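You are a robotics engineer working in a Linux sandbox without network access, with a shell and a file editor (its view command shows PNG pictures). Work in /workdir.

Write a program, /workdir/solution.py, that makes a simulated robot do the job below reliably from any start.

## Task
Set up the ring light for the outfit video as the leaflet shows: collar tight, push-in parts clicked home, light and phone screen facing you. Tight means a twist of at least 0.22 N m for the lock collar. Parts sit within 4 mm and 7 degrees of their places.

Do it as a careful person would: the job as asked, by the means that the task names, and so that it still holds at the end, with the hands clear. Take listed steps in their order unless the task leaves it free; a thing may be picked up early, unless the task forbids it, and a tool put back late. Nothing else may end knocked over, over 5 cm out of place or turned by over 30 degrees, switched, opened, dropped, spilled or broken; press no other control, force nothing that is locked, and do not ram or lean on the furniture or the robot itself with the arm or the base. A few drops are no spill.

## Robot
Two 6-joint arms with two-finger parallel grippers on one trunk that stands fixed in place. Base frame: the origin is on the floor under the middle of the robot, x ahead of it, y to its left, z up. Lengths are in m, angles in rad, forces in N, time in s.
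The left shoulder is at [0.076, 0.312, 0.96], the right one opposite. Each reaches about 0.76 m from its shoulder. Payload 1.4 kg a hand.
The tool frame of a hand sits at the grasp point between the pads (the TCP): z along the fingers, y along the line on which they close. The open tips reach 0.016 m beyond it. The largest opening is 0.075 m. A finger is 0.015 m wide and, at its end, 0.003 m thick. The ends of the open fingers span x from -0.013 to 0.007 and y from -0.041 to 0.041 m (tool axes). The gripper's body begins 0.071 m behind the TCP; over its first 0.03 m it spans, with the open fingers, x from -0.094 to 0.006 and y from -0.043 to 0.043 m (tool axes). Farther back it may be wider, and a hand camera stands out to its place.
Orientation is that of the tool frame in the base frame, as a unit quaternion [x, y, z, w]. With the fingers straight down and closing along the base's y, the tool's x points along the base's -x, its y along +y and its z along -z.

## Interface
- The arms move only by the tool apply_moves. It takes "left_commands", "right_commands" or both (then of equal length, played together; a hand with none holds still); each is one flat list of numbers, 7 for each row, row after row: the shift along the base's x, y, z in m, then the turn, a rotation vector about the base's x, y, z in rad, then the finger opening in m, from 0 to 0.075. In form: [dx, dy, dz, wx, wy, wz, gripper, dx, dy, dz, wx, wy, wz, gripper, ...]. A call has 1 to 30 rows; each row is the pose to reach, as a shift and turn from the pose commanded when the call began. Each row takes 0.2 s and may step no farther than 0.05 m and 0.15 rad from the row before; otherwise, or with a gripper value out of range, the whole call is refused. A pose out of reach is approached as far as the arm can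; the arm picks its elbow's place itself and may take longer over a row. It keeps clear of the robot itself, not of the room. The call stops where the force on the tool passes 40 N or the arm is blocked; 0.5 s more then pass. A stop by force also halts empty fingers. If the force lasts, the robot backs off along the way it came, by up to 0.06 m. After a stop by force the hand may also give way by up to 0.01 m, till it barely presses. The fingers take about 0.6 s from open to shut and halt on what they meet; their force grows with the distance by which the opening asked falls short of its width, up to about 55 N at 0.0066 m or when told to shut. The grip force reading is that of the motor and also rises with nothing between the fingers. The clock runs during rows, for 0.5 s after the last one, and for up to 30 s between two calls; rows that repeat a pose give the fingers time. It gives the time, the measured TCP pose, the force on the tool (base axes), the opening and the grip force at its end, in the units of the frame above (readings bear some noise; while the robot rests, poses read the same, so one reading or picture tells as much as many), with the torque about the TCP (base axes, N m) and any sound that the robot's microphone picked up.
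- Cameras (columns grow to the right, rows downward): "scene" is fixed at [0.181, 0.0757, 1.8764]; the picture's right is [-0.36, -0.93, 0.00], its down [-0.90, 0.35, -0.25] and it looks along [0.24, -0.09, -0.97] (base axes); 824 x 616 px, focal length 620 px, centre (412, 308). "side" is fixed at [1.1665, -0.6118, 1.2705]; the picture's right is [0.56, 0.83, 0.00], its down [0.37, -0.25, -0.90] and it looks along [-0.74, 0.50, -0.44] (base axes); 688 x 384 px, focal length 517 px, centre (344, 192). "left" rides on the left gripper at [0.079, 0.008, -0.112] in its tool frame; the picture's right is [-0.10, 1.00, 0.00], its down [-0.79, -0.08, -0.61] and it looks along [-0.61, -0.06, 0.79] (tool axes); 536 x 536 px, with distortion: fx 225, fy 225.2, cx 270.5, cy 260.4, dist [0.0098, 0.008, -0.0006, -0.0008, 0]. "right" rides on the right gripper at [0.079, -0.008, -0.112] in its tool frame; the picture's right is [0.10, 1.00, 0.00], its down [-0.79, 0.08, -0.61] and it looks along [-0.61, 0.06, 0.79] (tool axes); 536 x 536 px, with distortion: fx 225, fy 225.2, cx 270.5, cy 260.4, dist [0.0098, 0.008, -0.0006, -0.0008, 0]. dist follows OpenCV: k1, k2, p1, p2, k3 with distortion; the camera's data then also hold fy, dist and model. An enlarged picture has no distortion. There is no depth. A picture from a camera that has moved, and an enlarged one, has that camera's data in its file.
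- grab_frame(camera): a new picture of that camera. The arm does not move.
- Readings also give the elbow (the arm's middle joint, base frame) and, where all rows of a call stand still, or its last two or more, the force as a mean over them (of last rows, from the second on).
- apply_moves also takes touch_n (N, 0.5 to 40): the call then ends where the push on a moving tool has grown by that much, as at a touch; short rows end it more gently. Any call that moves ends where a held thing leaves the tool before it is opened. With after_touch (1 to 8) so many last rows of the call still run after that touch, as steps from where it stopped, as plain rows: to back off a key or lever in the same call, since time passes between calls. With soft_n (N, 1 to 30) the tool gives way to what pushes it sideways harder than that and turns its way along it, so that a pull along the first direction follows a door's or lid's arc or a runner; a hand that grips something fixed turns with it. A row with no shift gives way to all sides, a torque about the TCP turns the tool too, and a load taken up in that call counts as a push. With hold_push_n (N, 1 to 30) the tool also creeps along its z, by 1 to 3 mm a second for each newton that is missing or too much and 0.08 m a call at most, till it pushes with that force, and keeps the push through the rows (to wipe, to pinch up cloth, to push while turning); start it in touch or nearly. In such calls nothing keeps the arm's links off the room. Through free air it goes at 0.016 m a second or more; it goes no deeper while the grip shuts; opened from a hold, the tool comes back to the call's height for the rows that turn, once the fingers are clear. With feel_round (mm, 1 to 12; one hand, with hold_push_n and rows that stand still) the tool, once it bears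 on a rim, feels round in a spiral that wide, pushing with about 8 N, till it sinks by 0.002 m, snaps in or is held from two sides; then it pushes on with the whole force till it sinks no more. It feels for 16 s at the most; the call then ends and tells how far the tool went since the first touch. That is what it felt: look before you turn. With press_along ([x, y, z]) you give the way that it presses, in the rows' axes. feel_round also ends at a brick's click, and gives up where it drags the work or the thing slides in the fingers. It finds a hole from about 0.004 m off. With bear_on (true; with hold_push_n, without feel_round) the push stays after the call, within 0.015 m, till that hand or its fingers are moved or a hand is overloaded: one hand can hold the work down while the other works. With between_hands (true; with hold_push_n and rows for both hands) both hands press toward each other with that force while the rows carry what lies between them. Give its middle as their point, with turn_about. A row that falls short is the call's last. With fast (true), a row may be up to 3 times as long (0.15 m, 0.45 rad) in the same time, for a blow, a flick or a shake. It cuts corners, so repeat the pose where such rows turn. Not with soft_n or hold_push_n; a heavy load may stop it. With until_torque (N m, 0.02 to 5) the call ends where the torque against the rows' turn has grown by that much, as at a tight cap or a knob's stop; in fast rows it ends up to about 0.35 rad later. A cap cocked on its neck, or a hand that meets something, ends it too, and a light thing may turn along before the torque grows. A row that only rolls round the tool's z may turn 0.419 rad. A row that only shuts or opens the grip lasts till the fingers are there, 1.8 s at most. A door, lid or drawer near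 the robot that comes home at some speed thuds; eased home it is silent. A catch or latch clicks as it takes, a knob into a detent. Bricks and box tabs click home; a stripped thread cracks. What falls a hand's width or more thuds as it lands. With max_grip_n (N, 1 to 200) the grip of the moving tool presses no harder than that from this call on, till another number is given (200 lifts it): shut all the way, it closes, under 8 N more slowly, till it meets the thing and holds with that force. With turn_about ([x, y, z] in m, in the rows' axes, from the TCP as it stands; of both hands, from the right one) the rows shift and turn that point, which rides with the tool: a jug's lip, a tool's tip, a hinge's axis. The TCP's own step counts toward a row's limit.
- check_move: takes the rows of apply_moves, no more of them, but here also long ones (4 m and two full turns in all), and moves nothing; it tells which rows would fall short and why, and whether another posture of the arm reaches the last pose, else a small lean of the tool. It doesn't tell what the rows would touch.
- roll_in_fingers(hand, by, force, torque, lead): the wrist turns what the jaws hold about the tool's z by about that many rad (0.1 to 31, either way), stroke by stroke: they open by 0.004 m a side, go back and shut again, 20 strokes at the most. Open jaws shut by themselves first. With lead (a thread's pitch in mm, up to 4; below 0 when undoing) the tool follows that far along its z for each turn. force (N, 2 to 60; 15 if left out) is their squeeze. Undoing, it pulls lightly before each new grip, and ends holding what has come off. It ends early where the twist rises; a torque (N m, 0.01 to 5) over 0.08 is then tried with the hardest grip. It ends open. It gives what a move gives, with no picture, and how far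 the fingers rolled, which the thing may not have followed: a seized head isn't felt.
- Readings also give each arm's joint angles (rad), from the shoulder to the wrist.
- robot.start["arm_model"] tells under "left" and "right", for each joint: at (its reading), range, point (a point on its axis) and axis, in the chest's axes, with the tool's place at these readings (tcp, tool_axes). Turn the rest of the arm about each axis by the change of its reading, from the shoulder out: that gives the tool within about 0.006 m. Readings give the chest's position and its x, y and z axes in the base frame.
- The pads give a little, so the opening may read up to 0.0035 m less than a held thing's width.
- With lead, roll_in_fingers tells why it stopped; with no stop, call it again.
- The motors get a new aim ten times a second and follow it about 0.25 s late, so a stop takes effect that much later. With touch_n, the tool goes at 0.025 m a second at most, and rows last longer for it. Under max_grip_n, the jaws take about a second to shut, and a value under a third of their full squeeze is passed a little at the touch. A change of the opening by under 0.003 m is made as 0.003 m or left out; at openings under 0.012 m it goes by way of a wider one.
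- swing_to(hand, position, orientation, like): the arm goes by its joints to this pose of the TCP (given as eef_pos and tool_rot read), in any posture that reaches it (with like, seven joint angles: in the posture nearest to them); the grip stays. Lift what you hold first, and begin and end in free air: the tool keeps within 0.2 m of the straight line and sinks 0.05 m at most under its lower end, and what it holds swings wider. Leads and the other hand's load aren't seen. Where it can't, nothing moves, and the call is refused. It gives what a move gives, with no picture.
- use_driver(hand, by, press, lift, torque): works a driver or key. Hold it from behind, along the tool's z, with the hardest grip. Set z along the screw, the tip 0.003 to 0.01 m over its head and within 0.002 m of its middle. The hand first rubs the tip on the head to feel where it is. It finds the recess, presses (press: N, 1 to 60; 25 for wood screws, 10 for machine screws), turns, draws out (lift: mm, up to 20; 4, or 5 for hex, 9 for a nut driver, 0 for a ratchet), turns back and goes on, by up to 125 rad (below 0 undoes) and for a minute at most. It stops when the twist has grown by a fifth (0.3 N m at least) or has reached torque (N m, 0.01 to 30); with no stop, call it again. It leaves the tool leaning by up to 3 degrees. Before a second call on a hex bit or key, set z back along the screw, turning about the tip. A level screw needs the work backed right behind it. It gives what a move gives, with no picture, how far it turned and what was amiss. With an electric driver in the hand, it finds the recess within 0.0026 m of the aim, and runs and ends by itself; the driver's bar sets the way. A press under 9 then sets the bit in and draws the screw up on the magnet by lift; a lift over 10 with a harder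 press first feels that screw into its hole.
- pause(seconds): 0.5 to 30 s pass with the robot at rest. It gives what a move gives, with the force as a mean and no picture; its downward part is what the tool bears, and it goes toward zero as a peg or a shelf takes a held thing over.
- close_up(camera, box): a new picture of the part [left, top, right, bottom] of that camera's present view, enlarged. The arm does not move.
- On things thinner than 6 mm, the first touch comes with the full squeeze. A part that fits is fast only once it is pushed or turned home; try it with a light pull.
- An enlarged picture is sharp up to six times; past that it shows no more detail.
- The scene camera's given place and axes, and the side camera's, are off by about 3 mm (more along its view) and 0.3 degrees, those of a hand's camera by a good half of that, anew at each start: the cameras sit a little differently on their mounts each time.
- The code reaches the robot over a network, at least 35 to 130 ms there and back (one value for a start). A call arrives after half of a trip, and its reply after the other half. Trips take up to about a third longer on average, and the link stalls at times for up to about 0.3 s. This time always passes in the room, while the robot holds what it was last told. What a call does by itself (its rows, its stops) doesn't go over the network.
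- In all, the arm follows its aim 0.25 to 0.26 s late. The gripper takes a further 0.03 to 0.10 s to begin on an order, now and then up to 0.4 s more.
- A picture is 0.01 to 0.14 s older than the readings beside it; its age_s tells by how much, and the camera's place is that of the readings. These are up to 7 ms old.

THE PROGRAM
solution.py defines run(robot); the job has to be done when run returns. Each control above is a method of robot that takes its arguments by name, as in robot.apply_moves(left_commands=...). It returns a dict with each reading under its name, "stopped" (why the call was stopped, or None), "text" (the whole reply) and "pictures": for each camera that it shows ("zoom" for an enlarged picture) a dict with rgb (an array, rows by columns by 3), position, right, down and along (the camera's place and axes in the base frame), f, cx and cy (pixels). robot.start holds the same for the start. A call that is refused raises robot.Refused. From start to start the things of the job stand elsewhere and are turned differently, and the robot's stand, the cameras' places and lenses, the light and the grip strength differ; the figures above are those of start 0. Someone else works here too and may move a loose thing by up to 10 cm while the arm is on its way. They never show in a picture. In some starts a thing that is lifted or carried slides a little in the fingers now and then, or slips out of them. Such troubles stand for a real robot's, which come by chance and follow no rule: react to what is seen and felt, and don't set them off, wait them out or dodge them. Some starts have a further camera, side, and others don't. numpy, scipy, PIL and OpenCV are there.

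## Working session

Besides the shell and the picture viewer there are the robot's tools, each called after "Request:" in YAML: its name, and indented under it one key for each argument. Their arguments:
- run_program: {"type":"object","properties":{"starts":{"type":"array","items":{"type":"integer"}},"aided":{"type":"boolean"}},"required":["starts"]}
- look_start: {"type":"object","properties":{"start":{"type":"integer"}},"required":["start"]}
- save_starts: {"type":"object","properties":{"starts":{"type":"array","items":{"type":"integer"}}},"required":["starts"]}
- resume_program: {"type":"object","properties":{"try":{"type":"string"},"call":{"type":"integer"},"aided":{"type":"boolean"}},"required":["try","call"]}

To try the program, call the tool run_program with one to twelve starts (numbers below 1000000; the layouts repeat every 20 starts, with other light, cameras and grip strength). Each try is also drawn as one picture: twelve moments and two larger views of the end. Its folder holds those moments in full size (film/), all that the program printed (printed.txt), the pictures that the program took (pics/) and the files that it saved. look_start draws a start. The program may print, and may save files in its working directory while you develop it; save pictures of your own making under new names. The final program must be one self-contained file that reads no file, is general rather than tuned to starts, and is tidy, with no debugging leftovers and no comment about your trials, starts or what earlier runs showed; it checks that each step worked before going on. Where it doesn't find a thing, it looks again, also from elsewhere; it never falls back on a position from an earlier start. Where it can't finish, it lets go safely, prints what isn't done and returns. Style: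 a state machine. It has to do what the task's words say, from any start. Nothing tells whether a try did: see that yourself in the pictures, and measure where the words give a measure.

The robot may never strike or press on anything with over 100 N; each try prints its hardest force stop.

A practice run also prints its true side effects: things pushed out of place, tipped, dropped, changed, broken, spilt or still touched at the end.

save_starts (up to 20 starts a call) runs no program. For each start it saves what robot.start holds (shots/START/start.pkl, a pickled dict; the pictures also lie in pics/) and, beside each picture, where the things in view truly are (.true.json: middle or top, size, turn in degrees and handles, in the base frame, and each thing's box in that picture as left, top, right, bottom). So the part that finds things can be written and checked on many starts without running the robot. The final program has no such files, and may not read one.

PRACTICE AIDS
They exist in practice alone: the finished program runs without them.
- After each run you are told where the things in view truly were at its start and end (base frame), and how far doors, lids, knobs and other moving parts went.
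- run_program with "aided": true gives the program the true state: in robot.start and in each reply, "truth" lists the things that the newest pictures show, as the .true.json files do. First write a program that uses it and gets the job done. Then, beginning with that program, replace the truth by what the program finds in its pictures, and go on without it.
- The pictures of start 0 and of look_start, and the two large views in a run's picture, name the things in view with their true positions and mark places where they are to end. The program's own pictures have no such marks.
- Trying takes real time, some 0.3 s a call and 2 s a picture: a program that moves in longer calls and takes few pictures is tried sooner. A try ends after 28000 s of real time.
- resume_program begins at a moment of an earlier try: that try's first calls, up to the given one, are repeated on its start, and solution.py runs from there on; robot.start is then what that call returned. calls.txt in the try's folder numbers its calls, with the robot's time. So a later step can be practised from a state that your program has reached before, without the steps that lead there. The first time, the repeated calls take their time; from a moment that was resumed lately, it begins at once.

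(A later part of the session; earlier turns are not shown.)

```bash
cd /workdir; cat src/c_world.py src/d_arm.py
```

```text
# ---------------------------------------------------------------------------------------------------------------------
# What is known: one Kalman filter over the arms' errors, the cameras' mounts and the things' poses

class Filter:
    def __init__(self):
        self.cov = np.zeros((0, 0))
        self.members = []

    def join(self, member, spread):
        start = len(self.cov)
        self.cov = np.pad(self.cov, (0, len(spread)))
        self.members.append(member)
        member.slot = slice(start, len(self.cov))
        self.renew(member.slot, spread)

    def renew(self, slot, spread, keep=0.):
        self.cov[slot] *= keep
        self.cov[:, slot] *= keep
        self.cov[slot, slot] += np.diag(np.square(spread)) * (1 - keep ** 2)

    def rows(self, node, other, about):
        """How the state moves node against other, as a twist about a point."""
        rows = np.zeros((6, len(self.cov)))
        for frame, sign in ((node, 1), (other, -1)):
            while frame:
                rows[:, frame.slot] += sign * frame.twists()
                frame = frame.parent
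        return adjoint(shift(-about)) @ rows

    def spread(self, node, other, about):
        rows = self.rows(node, other, about)
        return rows @ self.cov @ rows.T

    def learn(self, node, other, T, about, weight, pull=0.):
        """Take in that node was measured at T, given other's present pose, with this information on its twist."""
        before = other.pose() if other else np.eye(4)
        total = np.zeros(len(self.cov))
        for _ in range(3):
            moved = (other.pose() if other else np.eye(4)) @ inv(before)
            centre, back = apply(moved, about), np.kron(np.eye(2), moved[:3, :3].T)
            rows = back @ self.rows(node, other, centre)
            miss = back @ untwist(moved @ T @ inv(node.pose()), centre) + rows @ total
            gain = self.cov @ rows.T @ np.linalg.inv(np.eye(6) + weight @ rows @ self.cov @ rows.T)
            step = gain @ (pull + weight @ miss) - total
            total += step
            for member in self.members:
                member.correct(step[member.slot])
        self.cov -= gain @ weight @ rows @ self.cov
        self.cov = (self.cov + self.cov.T) / 2


class Frame:
    """A pose that is carried by a parent (None: the room) and estimated."""

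    def __init__(self, state, parent, local, spread):
        self.state, self.parent, self.local = state, parent, local
        state.join(self, spread)

    def pose(self):
        return self.parent.pose() @ self.local if self.parent else self.local

    def twists(self):
        return adjoint(self.pose())

    def correct(self, step):
        self.local = self.local @ twist(step)

    def hang_on(self, parent):
        """Let another frame carry it from now on."""
        T = self.pose()
        change = np.eye(len(self.state.cov))
        change[self.slot] = adjoint(inv(T)) @ self.state.rows(self, parent, ORIGIN)
        self.state.cov = change @ self.state.cov @ change.T
        self.parent, self.local = parent, inv(parent.pose()) @ T if parent else T


class Thing(Frame):
    def __init__(self, state, name, kind):
        super().__init__(state, None, np.eye(4), np.zeros(6))
        self.name, self.kind, self.shape = name, kind, kind.shape
        self.known = False

    def middle(self):
        return apply(self.pose(), self.shape.middle)

    def carrier(self):
        """The arm that holds it or what it sits on, if any."""
        frame = self.parent
        while isinstance(frame, Thing):
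            frame = frame.parent
        return frame

    def loosen(self, mm, degrees, axes=None, about=None):
        """Allow that it has moved by about so much, along and about these axes (the room's if none are given)."""
        frame = np.eye(4) if axes is None else axes.copy()
        frame[:3, 3] = self.middle() if about is None else about
        A = adjoint(inv(self.pose()) @ frame) * np.r_[np.ones(3) * mm * MM, np.ones(3) * np.radians(degrees)]
        self.state.cov[self.slot, self.slot] += A @ A.T

    def spin_toward(self, direction):
        """Choose a round thing's frame so that its x axis leans this way."""
        if self.kind.round:
            x, y = direction @ self.pose()[:3, :2]
            spin = turn(2, np.arctan2(y, x))
            self.local = self.local @ spin
            self.state.cov[self.slot] = adjoint(spin.T) @ self.state.cov[self.slot]
            self.state.cov[:, self.slot] = self.state.cov[:, self.slot] @ adjoint(spin)

    def allow(self, move, about):
        """Allow that it has made about this move, a twist about a point."""
        local = adjoint(inv(self.pose()) @ shift(about)) @ move
        self.state.cov[self.slot, self.slot] += np.outer(local, local)

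    def put(self, T, mm, degrees, parent=None):
        """Forget where it was and take it to be at T."""
        self.parent, self.local, self.known = parent, inv(parent.pose()) @ T if parent else T, True
        self.state.renew(self.slot, np.zeros(6))
        self.loosen(mm, degrees)

    def tie(self, other, T, mm, degrees, axes=None, about=None):
        """Take in that it lies at T, as far as these spreads go (inf: no word on that direction)."""
        A = np.kron(np.eye(2), np.eye(3) if axes is None else axes[:3, :3])
        A = A / np.r_[np.ones(3) * mm * MM, np.ones(3) * np.radians(degrees)]
        self.state.learn(self, other, T, self.middle() if about is None else about, A @ A.T)


# ---------------------------------------------------------------------------------------------------------------------
# Pictures: fitting a model's edges

class View:
    """A picture with its camera's pose."""

    def __init__(self, picture, camera):
        self.rgb, self.camera, self.T = picture['rgb'], camera, camera.pose()
        self.f, self.centre = float(picture['f']), np.array([picture['cx'], picture['cy']], float)
        self.size = np.array(self.rgb.shape[1::-1])
        self.soft = cv2.GaussianBlur(self.rgb.astype('f4'), (0, 0), .9) + 25
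        self.fields = {}

    def project(self, points):
        local = apply(inv(self.T), points)
        depth = np.maximum(local[..., 2], 1e-3)
        return local[..., :2] / depth[..., None] * self.f + self.centre, depth

    def rays(self, pixels):
        flat = (np.asarray(pixels, float) - self.centre) / self.f
        return np.insert(flat, 2, 1, -1) @ self.T[:3, :3].T

    def sample(self, pixels):
        pixels = (pixels - .5).astype('f4')
        return cv2.remap(self.soft, pixels[..., 0], pixels[..., 1], cv2.INTER_LINEAR, borderMode=cv2.BORDER_REPLICATE)

    def directions(self, shrink):
        """Edge directions as doubled angles, in a picture shrunk by this factor."""
        if shrink not in self.fields:
            small = cv2.resize(np.log(self.soft), None, fx=1 / shrink, fy=1 / shrink, interpolation=cv2.INTER_AREA)
            gx, gy = cv2.Sobel(small, -1, 1, 0) / 8, cv2.Sobel(small, -1, 0, 1) / 8
            xx, yy, xy = (gx * gx).mean(2), (gy * gy).mean(2), (gx * gy).mean(2)
            strength = np.sqrt(xx + yy) + 1e-6
            self.fields[shrink] = np.dstack([xx - yy, 2 * xy]) / (strength * (strength + .025))[..., None]
        return self.fields[shrink]


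class Outline:
    """Points on the edges of a shape that a view shows."""

    def __init__(self, view, shape, T, screens=(), most=400):
        self.view = view
        eye = apply(inv(T), view.T[:3, 3])
        left, right = (shape.normals @ eye > shape.offsets)[shape.sides.T]
        pixels, depth = view.project(apply(T, shape.vertices))
        a, b = shape.edges.T
        shown = ((left != right) | (left & shape.sharp)) & (depth[a] > .02) & (depth[b] > .02)
        shown &= (np.maximum(pixels[a], pixels[b]) > 0).all(1) & (np.minimum(pixels[a], pixels[b]) < view.size).all(1)
        a, b, left = a[shown], b[shown], left[shown]
        lengths = np.minimum(norm(pixels[b] - pixels[a]), 900)
        ends = np.cumsum(lengths)
        self.step = max(3., lengths.sum() / (most * 1.7))
        marks = np.arange(self.step / 2, lengths.sum(), self.step)
        k = np.searchsorted(ends, marks).clip(None, len(ends) - 1)
        share = ((ends[k] - marks) / lengths[k])[:, None]
        points = shape.vertices[a[k]] * share + shape.vertices[b[k]] * (1 - share)
        placed = apply(T, points)
        at, depth = view.project(placed)
        keep = np.flatnonzero(((at > 4) & (at < view.size - 4)).all(1))
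        keep = keep[shape.cast(eye, points[keep])[0] > 1 - .4 * MM / norm(points[keep] - eye)]
        self.unscreened = len(keep)
        for screen, place in screens:
            if len(keep):
                keep = keep[~screen.hides(place, view.T[:3, 3], placed[keep])]
        k = k[keep]
        along = unit(pixels[b[k]] - pixels[a[k]]) * np.where(left[k], 1, -1)[:, None]
        self.points, self.pixels, self.normals = points[keep], at[keep], np.c_[-along[:, 1], along[:, 0]]
        self.count = len(keep)
        self.scale = view.f * MM / depth[keep].mean() if len(keep) else 1.

    def offsets(self, T, about):
        """How far the points lie along their normals with the shape at T, and how a twist changes that."""
        view, placed = self.view, apply(T, self.points)
        local = apply(inv(view.T), placed)
        depth = local[:, 2:].clip(1e-3)
        flat = local[:, :2] / depth
        slope = (np.c_[self.normals, -(self.normals * flat).sum(1)] * view.f / depth) @ view.T[:3, :3].T
        return ((flat * view.f + view.centre - self.pixels) * self.normals).sum(1), np.c_[slope, cross(placed - about, slope)]

    def search(self, reach):
        """Find the picture's four best edges of the right direction along each normal."""
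        steps = np.arange(-reach - 2, reach + 3.)
        line = self.pixels[:, None] + self.normals[:, None] * steps[:, None]
        lanes = [self.view.sample(line + self.normals[:, None, ::-1] * [side, -side]) for side in (-2, 0, 2)]
        mean = sum(lanes) / 3
        across = np.sqrt(((mean[:, 2:] - mean[:, :-2]) ** 2).mean(2)) / 2
        along = np.sqrt(((lanes[2] - lanes[0]) ** 2).mean(2))[:, 2:-2] / 4
        before, here, after = across[:, :-2], across[:, 1:-1], across[:, 2:]
        halo = cv2.dilate(across, np.ones((1, 9), 'u1'))[:, 1:-1]
        power = (here - 1.5 * along - .15 * halo - .3).clip(0) * (here > before) * (here >= after) / mean[:, 2:-2].mean(2)
        places = steps[2:-2] + (.5 * (after - before) / np.maximum(2 * here - before - after, 1e-6)).clip(-1, 1)
        best = np.argsort(-power, 1)[:, :4]
        self.places, self.powers = np.take_along_axis(places, best, 1), np.take_along_axis(power / (power + .02), best, 1)

    def match(self, offsets, blur):
        """The way to the edge that each point belongs to, and how sure that is."""
        ways = self.places - offsets[:, None]
        weights = self.powers * np.exp(-.5 * (ways / blur) ** 2)
        total = weights.sum(1)
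        return (weights * ways).sum(1) / (total + 1e-9), total / (total + .2)

    def slide(self, reach):
        """The shift in the picture that lays the points best on its edges, and how well."""
        shrink = int(np.clip(round(reach / 16), 1, max(1, np.ptp(self.pixels, axis=0).max() // 25)))
        n = int(np.ceil(reach / shrink))
        field = np.pad(self.view.directions(shrink), ((n + 1, n + 1), (n + 1, n + 1), (0, 0)))
        stride = max(1, self.count * n * n // 100000)
        (u, v), (x, y) = (self.pixels[::stride] / shrink + 1).astype(int).T, self.normals[::stride].T
        windows = np.lib.stride_tricks.sliding_window_view(field, (2 * n + 1, 2 * n + 1), (0, 1))[v, u]
        score = np.einsum('ncij,nc->ij', windows, np.c_[x * x - y * y, 2 * x * y].astype('f4')) / len(x)
        moves = np.arange(-n, n + 1)
        score *= 1 - .15 * (moves[:, None] ** 2 + moves ** 2) / n ** 2
        i, j = np.unravel_index(score.argmax(), score.shape)
        return np.array([moves[j], moves[i]]) * shrink, score[i, j]


@dataclass
class Fit:
    T: np.ndarray
    about: np.ndarray
    outline: Outline
    sure: np.ndarray
    weight: np.ndarray
    pull: np.ndarray
    surprise: float

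    @property
    def quality(self):
        return self.sure.mean()

    @property
    def merit(self):
        return self.quality - .004 * self.surprise


FEW_POINTS = 25


def refine(view, shape, start, expected, cov, screens, blur):
    """Draw the shape from start onto the picture's edges, held by what was expected of it."""
    T, about = start, apply(expected, shape.middle)
    prior = np.linalg.inv(cov + 1e-12 * np.eye(6))
    while True:
        outline = Outline(view, shape, T, screens)
        if outline.count < FEW_POINTS:
            return None
        finest = max(1., .25 * outline.scale)
        last = blur <= finest
        blur = max(blur, finest)
        outline.search(int(2.5 * blur) + 2)
        trust = min(outline.step / 40, 30 / outline.count)
        for stage in np.repeat(np.maximum(blur * np.array([1, .75, .5]), finest), 2):
            offsets, slopes = outline.offsets(T, about)
            ways, sure = outline.match(offsets, stage)
            weighted = slopes.T * sure * trust / stage ** 2
            away = untwist(T @ inv(expected), about)
            step = np.linalg.solve(weighted @ slopes + prior, weighted @ ways - prior @ away)
            T = twist(step, about) @ T
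        if last:
            return Fit(T, about, outline, sure, weighted @ slopes, weighted @ (ways - slopes @ step), away @ prior @ away)
        blur /= 2.2


def spread_matrix(mm, degrees):
    return np.diag(np.square(np.r_[np.ones(3) * mm * MM, np.ones(3) * np.radians(degrees)]))


def fit_shape(view, shape, T, cov, screens=()):
    """The best fit of a shape that is expected at T, with this covariance of its twist about its middle."""
    about = apply(T, shape.middle)
    outline = Outline(view, shape, T, screens)
    if outline.count < FEW_POINTS:
        return None
    slopes = outline.offsets(T, about)[1]
    moments = slopes.T @ slopes / outline.count
    doubt = np.sqrt(2 * np.trace(moments @ cov))
    moves = np.linalg.lstsq(outline.normals, slopes, rcond=1e-3)[0]
    gain = cov @ moves.T @ np.linalg.inv(moves @ cov @ moves.T + np.eye(2))
    values, vectors = np.linalg.eigh(cov - gain @ moves @ cov)
    root = vectors * np.sqrt(values.clip(0))
    values, vectors = np.linalg.eigh(root.T @ moments @ root)
    choices = [np.outer(shares, root @ vectors[:, k]) for k, shares in ((-1, (0, -.9, .9, -1.8, 1.8)), (-2, (0, -1.3, 1.3)))
               if values[k] > 2 ** 2]
    starts = []
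    for ways in itertools.product(*choices):
        guess = twist(sum(ways, np.zeros(6)), about) @ T
        trial = Outline(view, shape, guess, screens, 200)
        if trial.count >= FEW_POINTS:
            move, score = trial.slide(min(2.5 * doubt + 2, 220))
            starts.append((score, twist(gain @ move, about) @ guess))
    blur = np.clip(np.sqrt(values.clip(0).sum()), 2, 8)
    fits = [refine(view, shape, guess, T, cov, screens, blur) for _, guess in sorted(starts, key=lambda s: -s[0])[:3]]
    fits.append(refine(view, shape, T, T, cov, screens, np.clip(doubt, 2, 10)))
    return max(filter(None, fits), key=lambda fit: fit.merit, default=None)
# ---------------------------------------------------------------------------------------------------------------------
# One arm: its readings, its true pose, and rows that allow for its soft, sticky joints

GRAVITY = 9.81
LINK_MASSES = ((1, (0, 0, .13), 1.2), (2, (-.05, 0, .12), 1.), (3, (.03, 0, .06), .45), (4, (0, 0, .02), .35),
               (5, (0, 0, .03), .6))
WOBBLE = np.array([2.5, 3., 3., 3., 3., 3.]) * MM
USUAL_ERRORS = np.r_[np.zeros(12), -2, 0, 0, 0, -1, -.7, 1.5, .7, 5] * MM
ERROR_SPREAD = np.r_[WOBBLE, [.008] * 3, [.05] * 3, [.001] * 6, .0015, .0015, .005]
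BACKLASH = .004
NO_WRENCH = np.zeros(6)
JOINT_CHOICES = np.array(list(itertools.product((0, 1), repeat=6)))


def camera_pose(picture):
    left, _, right = np.linalg.svd(np.c_[picture['right'], picture['down'], picture['along']])
    T = shift(np.array(picture['position'], float))
    T[:3, :3] = left @ right
    return T


def wrench(force, at, torque=ORIGIN):
    """A force at a point, and a torque, as one wrench about the origin."""
    return np.r_[force, cross(np.asarray(at), np.asarray(force)) + torque]


class Arm:
    def __init__(self, world, side):
        start = world.robot.start
        self.world, self.side, self.sign = world, side, 1 if side == 'left' else -1
        self.shoulder = np.array(start['chest position']) + [.06, .3 * self.sign, 0]
        self.parent = Frame(world.state, None, shift(self.shoulder), [.01] * 3 + [.008] * 3)
        self.errors = USUAL_ERRORS.copy()
        self.play, self.drag, self.band = np.zeros(6), np.zeros(6), DEAD_BAND.copy()
        self.held, self.weight, self.in_step = None, 0., False
        self.q = None
        self.read(start)
        self.aim, self.opening = self.q.copy(), OPEN
        world.state.join(self, ERROR_SPREAD)
        picture = start['pictures'][side]
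        self.mount = inv(self.tool(self.q)) @ camera_pose(picture)
        self.camera = Frame(world.state, self, self.mount, [.0017] * 3 + [.003] * 3)
        self.camera.name, self.camera.picture = side, picture
        self.home = np.array([.75 * self.sign, -.25, 1.5, 1.4, 0, 0])

    def tool(self, q):
        return link_poses(shift(self.shoulder), q)[-1]

    def read(self, reply):
        a = reply[self.side + '_joint angles']
        self.note_angles(np.array([a[0], a[1], a[3], a[4], a[5] - PI / 2, a[6]]) * [-self.sign, 1, 1, 1, -self.sign, -self.sign])
        self.width = reply[self.side + '_width']
        self.force, self.torque = np.array(reply[self.side + '_ft_force']), np.array(reply[self.side + '_ft_torque'])

    def read_camera(self, picture):
        """A picture's pose tells the joint angles at its own time, and more finely."""
        miss = untwist(camera_pose(picture) @ inv(self.tool(self.q) @ self.mount))
        twists = joint_twists(shift(self.shoulder), self.q)
        self.note_angles(self.q + np.linalg.solve(twists.T @ twists + 1e-4 * np.eye(6), twists.T @ miss))

    def note_angles(self, q):
        if self.q is not None:
            self.play = np.clip(self.play + (q - self.q) / BACKLASH, -1, 1)
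        self.q, self.known = q, {}
        self.effects = self.error_effects(q, self.play)

    def error_effects(self, q, play):
        """How wobble, offsets, backlash and sag take the joints from their readings."""
        links = link_poses(np.eye(4), q)
        reaches = [(k, mass, apply(links[k], np.array(centre))) for k, centre, mass in LINK_MASSES]
        loads = [GRAVITY * sum(mass * cross(links[j][:3, 1], at - links[j][:3, 3]) @ -UP for k, mass, at in reaches if k >= j)
                 for j in (1, 2, 3)]
        return np.c_[np.eye(6), np.eye(6), np.diag(play), np.eye(6)[:, 1:4] * loads]

    def angles(self):
        return self.q + self.effects @ self.errors

    def links(self):
        if 'links' not in self.known:
            self.known['links'] = self.true_links(self.q)
        return self.known['links']

    def pose(self):
        return self.links()[-1]

    def twists(self):
        if 'twists' not in self.known:
            self.known['twists'] = joint_twists(self.parent.local, self.angles()) @ self.effects
        return self.known['twists']

    def correct(self, step):
        self.errors, self.known = self.errors + step, {}

    def solve(self, T):
        """The readings at which the tool truly has these poses."""
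        return joint_angles(self.parent.local, T) - self.effects @ self.errors

    def true_links(self, q):
        return link_poses(self.parent.local, q + self.effects @ self.errors)

    def body(self, links, opening):
        """Its convex pieces with their poses."""
        return [(hand_hulls(opening), links[-1])] + [(hulls, links[k]) for k, hulls in LIMBS.items()]

    def give(self, q, push):
        """How far the joints' springs yield under the load and a wrench that the tool exerts."""
        true = q + self.effects @ self.errors
        if self.held:
            centre = apply(self.true_links(q)[-1] @ self.held.local, self.held.kind.shape.middle * [1, 1, .5])
            push = push + wrench(self.weight * UP, centre)
        return push @ joint_twists(self.parent.local, true) * COMPLIANCE

    def send(self, aims, openings, **options):
        """Command joint aims, row after row. Returns why the robot stopped, if it did."""
        todo = list(zip(aims, openings))
        while todo:
            origin = self.tool(self.aim)
            rows, sent, last = [], [self.aim], np.zeros(6)
            while todo and len(rows) < 30 and norm(last[3:]) < 2.7:
                row = difference(self.tool(todo[0][0]), origin)
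                if norm(row[:3] - last[:3]) > .049 or norm(row[3:] - last[3:]) > .147:
                    todo.insert(0, ((todo[0][0] + sent[-1]) / 2, todo[0][1]))
                    continue
                aim, self.opening = todo.pop(0)
                rows.append([*row, self.opening])
                sent.append(aim)
                last = row
            stopped = self.world.move(**{self.side + '_commands': np.ravel(rows).tolist()}, **options)
            self.aim = self.q.copy() if stopped else sent[-1]
            if stopped:
                self.drag = np.zeros(6)
                return stopped
        return None

    def follow(self, path, opening=None, pushes=None, free=True, **options):
        """Take the joint readings through a path. Where it is not free, the hand touches something at its end."""
        start, dragged = self.q, self.drag
        aims, anchor, play = [], start.copy(), self.play
        for before, q, push in zip([start, *path], path, [NO_WRENCH] * len(path) if pushes is None else pushes):
            moving = abs(q - anchor) > .0008
            self.drag = np.where(moving, np.sign(q - anchor), self.drag)
            anchor = np.where(moving, q, anchor)
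            play = np.clip(play + (q - before) / BACKLASH, -1, 1)
            aims.append(q + self.band * self.drag + self.give(q, push))
        stopped = self.send(aims, [self.opening if opening is None else opening] * len(aims), **options)
        self.play = np.where(abs(path - start).max(0) > 4 * BACKLASH, play, self.play)
        self.note_angles(self.q)
        keep = np.exp(-abs(self.q - start).max() / .2)
        self.errors[:6] *= keep
        self.world.state.renew(slice(self.slot.start, self.slot.start + 6), WOBBLE, keep)
        if free and not stopped:
            if self.in_step and keep > .8 and self.q[2] > .85:
                overshoot = ((self.q - path[-1]) * self.drag * (self.drag * dragged < 0)).clip(-.006, .006)
                self.band = np.clip(self.band - .12 * overshoot, .5 * DEAD_BAND, 1.7 * DEAD_BAND)
            self.aim = self.q + self.band * self.drag + self.give(self.q, NO_WRENCH)
        self.in_step = free and not stopped
        return stopped

    def paced(self, path, pace):
        """Rows along a path of joint angles, easing in and out; pace is the longest step of the tool."""
        tools = self.tool(path)
        steps = np.maximum(norm(np.diff(tools[:, :3, 3], axis=0)), norm(np.diff(tools[:, :3, :3], axis=0)).max(1) / 3)
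        marks = np.r_[0, np.cumsum(steps + 1e-9)]
        count = int(np.ceil(marks[-1] / pace)) + 2
        speeds = np.minimum(np.arange(1, count + 1), np.arange(count, 0, -1) - .3).clip(None, 2.)
        return np.stack([np.interp(np.cumsum(speeds) / speeds.sum() * marks[-1], marks, q) for q in path.T], 1)

    def straight(self, T, start=None, count=9):
        """Joint readings along the straight way of the tool to T."""
        start = self.pose() if start is None else start
        way = difference(T, start)
        path = self.solve(np.array([twist(way * share, start[:3, 3]) @ start for share in np.linspace(0, 1, count)]))
        if (path[:, 2] < .25).any() or (np.minimum(path - LOWEST, HIGHEST - path) < -.03).any():
            raise Setback(f'the {self.side} arm cannot reach there')
        return path.clip(LOWEST, HIGHEST)

    def line(self, T, pace=.012, **options):
        return self.follow(self.paced(self.straight(T), pace), **options)

    def settle(self, T, across=.0012, upward=.0012, angle=.02, point=None, tries=3):
        """Bring the tool close to T, judged at a point that it carries, with only those joints that are worth the jolt."""
        tolerances = np.array([across, across, upward, angle, angle, angle])
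        for _ in range(tries):
            at = self.pose()[:3, 3] if point is None else apply(self.pose(), point)
            miss = untwist(T @ inv(self.pose()), at) / tolerances
            effects = adjoint(shift(-at)) @ joint_twists(self.parent.local, self.angles()) / tolerances[:, None]
            chosen = effects * JOINT_CHOICES[:, None]
            steps = np.linalg.pinv(chosen) @ miss
            left = norm(miss - steps @ effects.T) ** 2 + ((chosen * STICK_SLIP) ** 2).sum((1, 2))
            best = left.argmin()
            log('  settle', miss * tolerances * 1e3, JOINT_CHOICES[best], steps[best] * 1e3)
            if miss @ miss < max(1.3, left[best] + .4):
                break
            self.drag = np.where(abs(steps[best]) > .0008, self.drag, self.drag.clip(-.5, .5))
            self.follow(self.q + np.outer([.5, 1], steps[best]))

    def work_fingers(self, opening, **options):
        """Open or shut with the joints' springs slack."""
        self.drag = np.zeros(6)
        return self.send([self.q + self.give(self.q, NO_WRENCH)] * 3, [self.opening, opening, opening], **options)
```

```bash
cd /workdir; cat src/e_scene.py src/f_plan.py src/g_find.py
```

```text
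# ---------------------------------------------------------------------------------------------------------------------
# The work place: looking at it, and keeping clear of it

SHARPEST_ZOOM = 6
FINEST_SCALE = 4.
GOOD_FIT = .42
SURE_FIT = .68
STARTLING = 30.
EDGE_ON = .2


class World:
    def __init__(self, robot):
        self.robot, self.state = robot, Filter()
        self.left, self.right = self.arms = Arm(self, 'left'), Arm(self, 'right')
        picture = robot.start['pictures']['scene']
        self.scene = Frame(self.state, None, camera_pose(picture), [.003, .003, .005] + [.005] * 3)
        self.scene.name, self.scene.picture = 'scene', picture
        self.things = []
        self.board = self.add('board', BOARD)
        self.fixtures = [STAND.cloud + robot.start['chest position']]
        self.random = np.random.default_rng(0)
        self.clicked = False

    def add(self, name, kind):
        self.things.append(Thing(self.state, name, kind))
        return self.things[-1]

    def other(self, arm):
        return self.right if arm is self.left else self.left

    def move(self, **order):
        return self.note(self.robot.apply_moves(**order))

    def note(self, reply):
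        for arm in self.arms:
            arm.read(reply)
        self.clicked |= 'snap' in str(reply.get('heard'))
        return reply['stopped']

    def picture(self, camera, points, margin=.01):
        """An enlarged picture that takes in these points, or None if they lie outside the camera's view."""
        whole = camera.picture
        size = np.array(whole['rgb'].shape[1::-1])
        local = apply(inv(camera.pose()), points)
        depth = local[:, 2].clip(.03)
        pixels = local[:, :2] / depth[:, None] * whole['f'] + [whole['cx'], whole['cy']]
        rim = margin * whole['f'] / depth.mean()
        low, high = (pixels.min(0) - rim).clip(0, size), (pixels.max(0) + rim).clip(0, size)
        if (high - low).min() < 2 * rim:
            return None
        zoom = max(1, min(SHARPEST_ZOOM, FINEST_SCALE / MM * depth.mean() / whole['f'], *(size / (high - low))))
        corner = ((low + high - size / zoom) / 2).clip(0, size - size / zoom)
        area = np.r_[corner, corner + size / zoom].round().astype(int).tolist()
        picture = self.robot.close_up(camera=camera.name, box=area)['pictures']['zoom']
        if camera.parent:
            camera.parent.read_camera(picture)
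        return View(picture, camera)

    def screens(self, camera, thing):
        """What may hide the thing from the camera."""
        eye = camera.pose()[:3, 3]
        way = thing.middle() - eye
        found = [(hand_hulls(arm.width, False), arm.pose()) for arm in self.arms if arm.camera is camera]
        found += [piece for arm in self.arms if arm.camera is not camera for piece in arm.body(arm.links(), arm.width)]
        for other in self.things:
            if other.known and other is not thing:
                toward = other.middle() - eye
                spans = np.arcsin(np.minimum([other.shape.radius / norm(toward), thing.shape.radius / norm(way)], 1))
                if unit(toward) @ unit(way) > np.cos(spans.sum()) or spans.max() > 1.5:
                    found.append((other.shape, other.pose()))
        return found

    def shown(self, view, thing):
        """How many edge points of the thing the view should show."""
        view.T = view.camera.pose()
        return Outline(view, thing.shape, thing.pose(), self.screens(view.camera, thing)).count

    def fit(self, view, thing):
        """The thing's fit in the view, sought farther afield if it is not well found where it should be."""
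        view.T = view.camera.pose()
        cov, screens = self.state.spread(thing, view.camera, thing.middle()), self.screens(view.camera, thing)
        angle = min(1., .03 / thing.shape.radius)
        near = fit_shape(view, thing.shape, thing.pose(), 2 * cov + spread_matrix(.7, angle), screens)
        if not near or near.merit > SURE_FIT:
            return near
        far = fit_shape(view, thing.shape, thing.pose(), 3 * cov + spread_matrix(4, 5 * angle), screens)
        return far if far and far.merit > near.merit + .08 else near

    def sight(self, view, thing):
        """Fit the thing in the view and learn from it. Returns the fit, or None if it is not there."""
        fit = self.fit(view, thing)
        if not fit or fit.merit < GOOD_FIT:
            return None
        if thing.kind.thin and abs(unit(view.T[:3, 3] - thing.middle()) @ thing.pose()[:3, 1]) < EDGE_ON:
            fit.weight, fit.pull = .01 * fit.weight, .01 * fit.pull
        move = untwist(fit.T @ inv(thing.pose()), fit.about)
        cov = self.state.spread(thing, view.camera, fit.about)
        if move @ np.linalg.solve(np.eye(6) + fit.weight @ cov, fit.weight @ move) > STARTLING:
            thing.allow(move, fit.about)
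        self.state.learn(thing, view.camera, fit.T, fit.about, fit.weight, fit.pull)
        return fit

    def corners(self, thing):
        return apply(thing.pose(), thing.shape.hulls.corners)

    def doubt(self, thing, other, at=None):
        """The largest standard deviation of a point's place against another frame."""
        cov = self.state.spread(thing, other, thing.middle() if at is None else at)
        return np.sqrt(np.linalg.eigvalsh(cov[:3, :3])[-1])

    def look(self, camera, *things, focus=None):
        """One picture of the things (or of the focus points); returns those that were seen."""
        points = np.concatenate([self.corners(thing) for thing in things]) if focus is None else focus
        view = self.picture(camera, points, .006 + 2 * max(self.doubt(thing, camera) for thing in things))
        return [thing for thing in things if view and self.sight(view, thing)]

    def floor(self, points, margin=.003):
        """Height of the board or table under the points."""
        T = self.board.pose()
        local = apply(inv(T), points)
        on_board = (abs(local[..., :2]) < BOARD.shape.high[:2] + margin).all(-1)
        return points[..., 2] - local[..., 2] - BOARD_HEIGHT * ~on_board

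    def obstacles(self, arm=None, without=()):
        """Points on all that the arm has to keep clear of."""
        clouds = [apply(thing.pose(), thing.shape.cloud) for thing in self.things
                  if thing.known and thing not in without and not (arm and thing.carrier() is arm)]
        if arm:
            other = self.other(arm)
            clouds += [apply(T, hulls.cloud) for hulls, T in other.body(other.links(), OPEN)]
        return np.concatenate(clouds + self.fixtures).astype('f4')

    def floor_gap(self, pieces):
        corners = np.concatenate([apply(T, hulls.corners) for hulls, T in pieces])
        return (corners[:, 2] - self.floor(corners)).min()

    def gap(self, pieces, cloud, enough=.02):
        """Clearance of convex pieces from the cloud and from the floor."""
        return min(self.floor_gap(pieces), *(hulls.gap(T, cloud, enough) for hulls, T in pieces))

    def arm_gap(self, arm, q, cloud, opening=None, enough=.02):
        links = arm.true_links(q)
        pieces = arm.body(links, max(arm.opening, arm.width) if opening is None else opening)
        pieces += [(thing.shape.hulls, links[-1] @ inv(arm.pose()) @ thing.pose())
                   for thing in self.things if thing.carrier() is arm]
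        return self.gap(pieces, cloud, enough)

    def route(self, arm, goal, opening):
        """A way through joint space that keeps clear of everything."""
        if goal[2] < .3 or (np.minimum(goal - LOWEST, HIGHEST - goal) < 0).any():
            raise Setback(f'the {arm.side} arm cannot reach there')
        cloud, start = self.obstacles(arm), arm.q
        ends = [self.arm_gap(arm, q, cloud, opening) for q in (start, goal)]

        def span(a, b):
            return abs(a - b) @ [.5, .5, .4, .25, .17, .12]

        def dense(vias):
            stops = [start, *vias, goal]
            legs = [np.linspace(a, b, int(span(a, b) / .03) + 2)[1:] for a, b in zip(stops, stops[1:])]
            return np.concatenate([[start], *legs])

        def clear(path):
            tips = arm.tool(path)[:, :3, 3]
            needed = np.minimum(ends[0] + .2 * norm(tips - tips[0]), ends[1] + .2 * norm(tips - tips[-1])).clip(None, .022)
            return all(self.arm_gap(arm, path[k], cloud, opening) > needed[k] - .004 for k in self.random.permutation(len(path)))

        def escapes(q):
            lifts = arm.solve(raised(arm.true_links(q)[-1], np.array([.05, .1, .16])))
            tucked = [q + share * (arm.home - q) * [0, 1, 1, 1, 0, 0] for share in (.3, .6, 1)]
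            leaned = [q + [0, -angle, angle / 2, 0, 0, 0] for angle in (.3, .6)]
            return [[via] for via in [*lifts, *tucked, *leaned] if np.isfinite(strain(via))] + [[]]

        ways = [a + b for a in escapes(start) for b in escapes(goal)]
        ways.sort(key=lambda vias: len(dense(vias)))
        strays = (start + goal + arm.home) / 3 + self.random.normal(size=(150, 6)) * .45
        ways += [[*self.pick(escapes(start)), via, *self.pick(escapes(goal))] for via in strays[np.isfinite(strain(strays))]]
        for vias in ways:
            path = dense(vias)
            if clear(path):
                return path
        raise Setback(f'the {arm.side} arm finds no clear way')

    def pick(self, choices):
        return choices[self.random.integers(len(choices))]

    def travel(self, arm, goal, opening=None, pace=.036):
        """Move an arm to joint readings through free air."""
        widest = max(arm.opening, arm.width, opening or 0)
        stopped = arm.follow(arm.paced(self.route(arm, goal, widest), pace), opening)
        if stopped:
            raise Setback(f'the {arm.side} arm was stopped: {stopped}')

    def park(self, arm):
        if abs(arm.q - arm.home).max() > .1:
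            self.travel(arm, arm.home)

    def vantage(self, arm, point, distance, liking=None):
        """Joint readings from which the arm's camera has a clear view of the point."""
        bearing, dip, lean, far = (grid.ravel() for grid in np.meshgrid(
            np.radians(np.arange(-180, 180, 15)), np.radians([20, 32, 45, 58, 70]), [.1, .35], distance * np.array([1, 1.3, 1.7])))
        ways = np.c_[np.cos(bearing) * np.cos(dip), np.sin(bearing) * np.cos(dip), -np.sin(dip)]
        tools = shift(point - ways * far[:, None]) @ turn(2, bearing) @ turn(1, PI / 2 + dip + lean) @ shift(-arm.mount[:3, 3])
        q = arm.solve(tools)
        costs = .3 * strain(q) + 2 * (far / distance - 1) + .1 * abs(q - arm.q).sum(1) + (liking(ways, q) if liking else 0)
        cloud, other = self.obstacles(arm), self.other(arm)
        screens = [(thing.shape, thing.pose()) for thing in self.things if thing.known] + other.body(other.links(), other.width)
        for k in np.argsort(costs)[:np.isfinite(costs).sum()]:
            eye, near = point - ways[k] * far[k], [point - ways[k] * .035]
            if self.arm_gap(arm, q[k], cloud, enough=.04) > .035 and not any(s.hides(T, eye, np.array(near))[0] for s, T in screens):
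                return q[k]
        return None
# ---------------------------------------------------------------------------------------------------------------------
# Choosing grips

STAND_OFF = .055
LIFT = .035
RELAY_COST = 6.
GRAZE = -.003


def backed(tool, distance):
    return tool @ shift(-distance * UP)


def jaw_room(width):
    return min(width + .018, OPEN)


def resting(world, shape, T):
    """The poses T, raised or lowered onto the floor."""
    corners = apply(T, shape.vertices)
    return raised(T, world.floor(corners.mean(-2), 0) - corners[..., 2].min(-1))


def free_places(world, thing, ups, yaws, count, keep_out=np.zeros((0, 3))):
    """For each way of lying, a few roomy poses on the board within easy reach, with their costs."""
    board, half, cell = world.board.pose(), BOARD.shape.high[:2], .004
    points = apply(inv(board), np.r_[world.obstacles(without=[thing]), keep_out])
    points = points[(points[:, 2] > .003) & (points[:, 2] < .15) & (abs(points[:, :2]) < half + .04).all(1), :2]

    def cells(xy):
        return tuple(np.moveaxis(((xy + half + .04) / cell).astype(int), -1, 0))

    free = np.ones(np.add(cells(half + .04), 1), 'u1')
    free[cells(points)] = 0
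    room = cv2.distanceTransform(free, cv2.DIST_L2, 5) * cell
    spots = np.stack(np.meshgrid(np.arange(-.43, .43, .01), np.arange(-.15, .151, .01), 0), -1).reshape(-1, 3)
    placed = apply(board, spots)
    reach = np.min([norm(placed[:, :2] - arm.shoulder[:2]) for arm in world.arms], 0)
    remoteness = 15 * (abs(reach - .4) - .03).clip(0) + norm(placed - thing.middle())
    poses, costs = [], []
    for up, yaw in itertools.product(ups, yaws):
        T = turn(2, yaw) @ upright(up) @ shift(-thing.shape.middle)
        outline = np.unique((apply(T, thing.shape.cloud)[:, :2] / .008).round(), axis=0) * .008
        inside = np.flatnonzero(((spots[:, :2] + outline.min(0) > .012 - half) & (spots[:, :2] + outline.max(0) < half - .012)).all(1))
        gaps = room[cells(spots[inside, None, :2] + outline)].min(1)
        prices = np.where(gaps > .011, remoteness[inside] + .05 / gaps.clip(.001, .05) - 1, np.inf)
        for _ in range(count):
            if np.isfinite(prices).any():
                spot = spots[inside[prices.argmin()]]
                poses.append(resting(world, thing.shape, board @ shift(spot) @ T))
                costs.append(prices.min())
                prices[norm(spots[inside] - spot) < .07] = np.inf
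    return np.reshape(poses, (-1, 4, 4)), np.array(costs)


@dataclass
class Leg:
    """One pick and place: the arm, its tool's pose in the thing's frame, and where the thing goes."""
    arm: Arm
    grip: np.ndarray
    width: float
    goal: int
    stopover: np.ndarray = None


class Planner:
    """Finds the cheapest chain of grips that takes a thing to one of the goal poses; clearances are checked lazily."""

    def __init__(self, world, thing, goals, rise, goal_costs=0., tilt_cost=1.5):
        self.world, self.thing, self.arms, self.tilt_cost = world, thing, world.arms, tilt_cost
        self.grips, self.widths, self.grip_costs = thing.kind.grips
        self.clouds = {arm: world.obstacles(without=[thing]) for arm in self.arms}
        self.goals = len(goals)
        nearer = min(self.arms, key=lambda arm: norm(arm.shoulder - thing.middle()))
        thing.spin_toward(UP if abs(thing.pose()[2, 2]) < .97 else thing.middle() - nearer.shoulder)
        self.poses, self.rises = [thing.pose(), *goals], [LIFT] + [rise] * len(goals)
        self.costs = np.array([self.reach(T, height) for T, height in zip(self.poses, self.rises)])
        self.costs[1:] += np.reshape(goal_costs, (-1, 1))
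        self.checked = set()

    def reach(self, T, rise):
        """Cost of each arm's grips on the thing at T, by reach and height over the floor."""
        tools = T @ self.grips
        costs = np.full((len(self.arms), len(tools)), np.inf, 'f4')
        useful = np.flatnonzero(tools[:, 2, 2] < .2)
        lowest = (tools[useful, 2, :3] @ hand_hulls(self.widths.min()).corners.T).min(1) + tools[useful, 2, 3]
        useful = useful[lowest > self.world.floor(T[:3, 3]) + GRAZE - BOARD_HEIGHT * (T is self.poses[0])]
        for row, arm in zip(costs, self.arms):
            cost = strain(arm.solve(tools[useful]))
            k = useful[np.isfinite(cost)]
            nearby = np.maximum(strain(arm.solve(backed(tools[k], STAND_OFF))), strain(arm.solve(raised(tools[k], rise))))
            row[k] = cost[np.isfinite(cost)] + .3 * nearby + self.grip_costs[k] / 2 + self.tilt_cost * (1 + tools[k, 2, 2])
        return costs.ravel()

    def check(self, place, choice):
        """Add the cost of poor clearance to a grip at a place."""
        if (place, choice) in self.checked:
            return
        self.checked.add((place, choice))
        arm, k = self.arms[choice // len(self.grips)], choice % len(self.grips)
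        tool, rise = self.poses[place] @ self.grips[k], self.rises[place]
        gap = self.world.floor_gap([(hand_hulls(self.widths[k]), tool)])
        for T in (tool, backed(tool, STAND_OFF / 2), backed(tool, STAND_OFF), raised(tool, rise / 2), raised(tool, rise)):
            if gap < GRAZE:
                break
            pieces = arm.body(arm.true_links(arm.solve(T)), jaw_room(self.widths[k]))
            gap = min(gap, self.world.floor_gap(pieces) + .005, *(hulls.gap(at, self.clouds[arm], .012) for hulls, at in pieces))
        self.costs[place, choice] += np.interp(gap, (GRAZE, .001, .002, .004, .007, .012), (30, 9, 4, 1.5, .5, 0), left=np.inf)

    def add_stopovers(self, poses, costs):
        self.poses += list(poses)
        self.rises += [LIFT] * len(poses)
        self.costs = np.concatenate([self.costs] + [[self.reach(T, LIFT) + cost / 2] for T, cost in zip(poses, costs)])

    def cheapest(self, relays):
        """The cheapest chain by present costs, as (from, grip, to) legs."""
        goals, stops = self.costs[1:1 + self.goals], self.costs[1 + self.goals:]
        onward, offers = [goals.min(0)], [None]
        for _ in range(relays):
            offers.append((stops + onward[-1]).min(1, keepdims=True) + RELAY_COST)
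            onward.append(np.minimum(onward[0], (stops + offers[-1]).min(0)))
        chain, place = [], 0
        for depth in range(relays, -1, -1):
            choice = (self.costs[place] + onward[depth]).argmin()
            if not np.isfinite(self.costs[place, choice] + onward[depth][choice]):
                return []
            if onward[depth][choice] == onward[0][choice]:
                return chain + [(place, choice, 1 + goals[:, choice].argmin())]
            chain.append((place, choice, 1 + self.goals + (stops[:, choice] + offers[depth][:, 0]).argmin()))
            place = chain[-1][2]

    def price(self, chain):
        return sum(self.costs[a, k] + self.costs[b, k] + RELAY_COST for a, k, b in chain) - RELAY_COST if chain else np.inf

    def search(self, relays, rounds):
        best = []
        for n in range(rounds):
            chain = self.cheapest(relays)
            if self.price(best) <= self.price(chain) + .1 + .004 * n:
                break
            for a, choice, b in chain:
                self.check(a, choice)
                self.check(b, choice)
            best = min(best, chain, key=self.price)
        return best

    def plan(self, stopovers=None):
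        """The first leg of the best chain; stopovers gives the poses where the thing may be set down on its way."""
        chain = self.search(0, 1500)
        if stopovers and self.price(chain) > RELAY_COST + 6:
            poses, costs = stopovers()
            if len(poses):
                for choice in np.flatnonzero(np.isfinite(self.costs[0])):
                    self.check(0, choice)
                self.add_stopovers(poses, costs)
                chain = min(chain, self.search(2, 400), key=self.price)
        self.chain = chain
        if not chain:
            raise Setback(f'no grip reaches the {self.thing.name}')
        _, choice, place = chain[0]
        arm, k = self.arms[choice // len(self.grips)], choice % len(self.grips)
        return Leg(arm, self.grips[k], self.widths[k], place - 1, self.poses[place] if len(chain) > 1 else None)
# ---------------------------------------------------------------------------------------------------------------------
# Finding things

def lying_turns(kind, ups):
    """The ways in which a part can lie on the floor, as rotations."""
    turns = []
    for up in ups:
        standing = abs(up[2]) == 1
        if kind.turns == 2 and min(up[:2]) < 0:
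            continue
        count = 1 if kind.round and standing else 24 // (kind.turns if standing else 1)
        turns += [turn(2, k * PI / 12) @ upright(up) for k in range(count)]
    return np.array(turns)


def recognise(world, view, kind, spot, reach, ups=None, screens=()):
    """Fits of a part lying within reach of a spot, in any of its resting poses."""
    shape, starts = kind.shape, []
    for T in resting(world, shape, shift(spot) @ lying_turns(kind, ups or kind.rests) @ shift(-shape.middle)):
        middle = apply(T, shape.middle)
        way = spot - view.T[:3, 3]
        T = shift(way * (middle[2] - spot[2]) / way[2] * [1, 1, 0]) @ T
        outline = Outline(view, shape, T, screens, 120)
        if outline.count >= FEW_POINTS:
            move, score = outline.slide(reach / MM * outline.scale)
            a, b = view.rays(view.project(apply(T, shape.middle))[0] + [[0, 0], move])
            starts.append((score, shift((b / b[2] - a / a[2]) * (middle[2] - view.T[2, 3])) @ T))
    cov = spread_matrix([4, 4, 5], [8, 8, 8])
    blur = np.clip(.08 * shape.radius * view.f / norm(spot - view.T[:3, 3]), 3, 12)
    fits = [refine(view, shape, T, T, cov, screens, blur) for _, T in sorted(starts, key=lambda s: -s[0])[:8]]
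    return sorted(filter(None, fits), key=lambda fit: -fit.merit)
```

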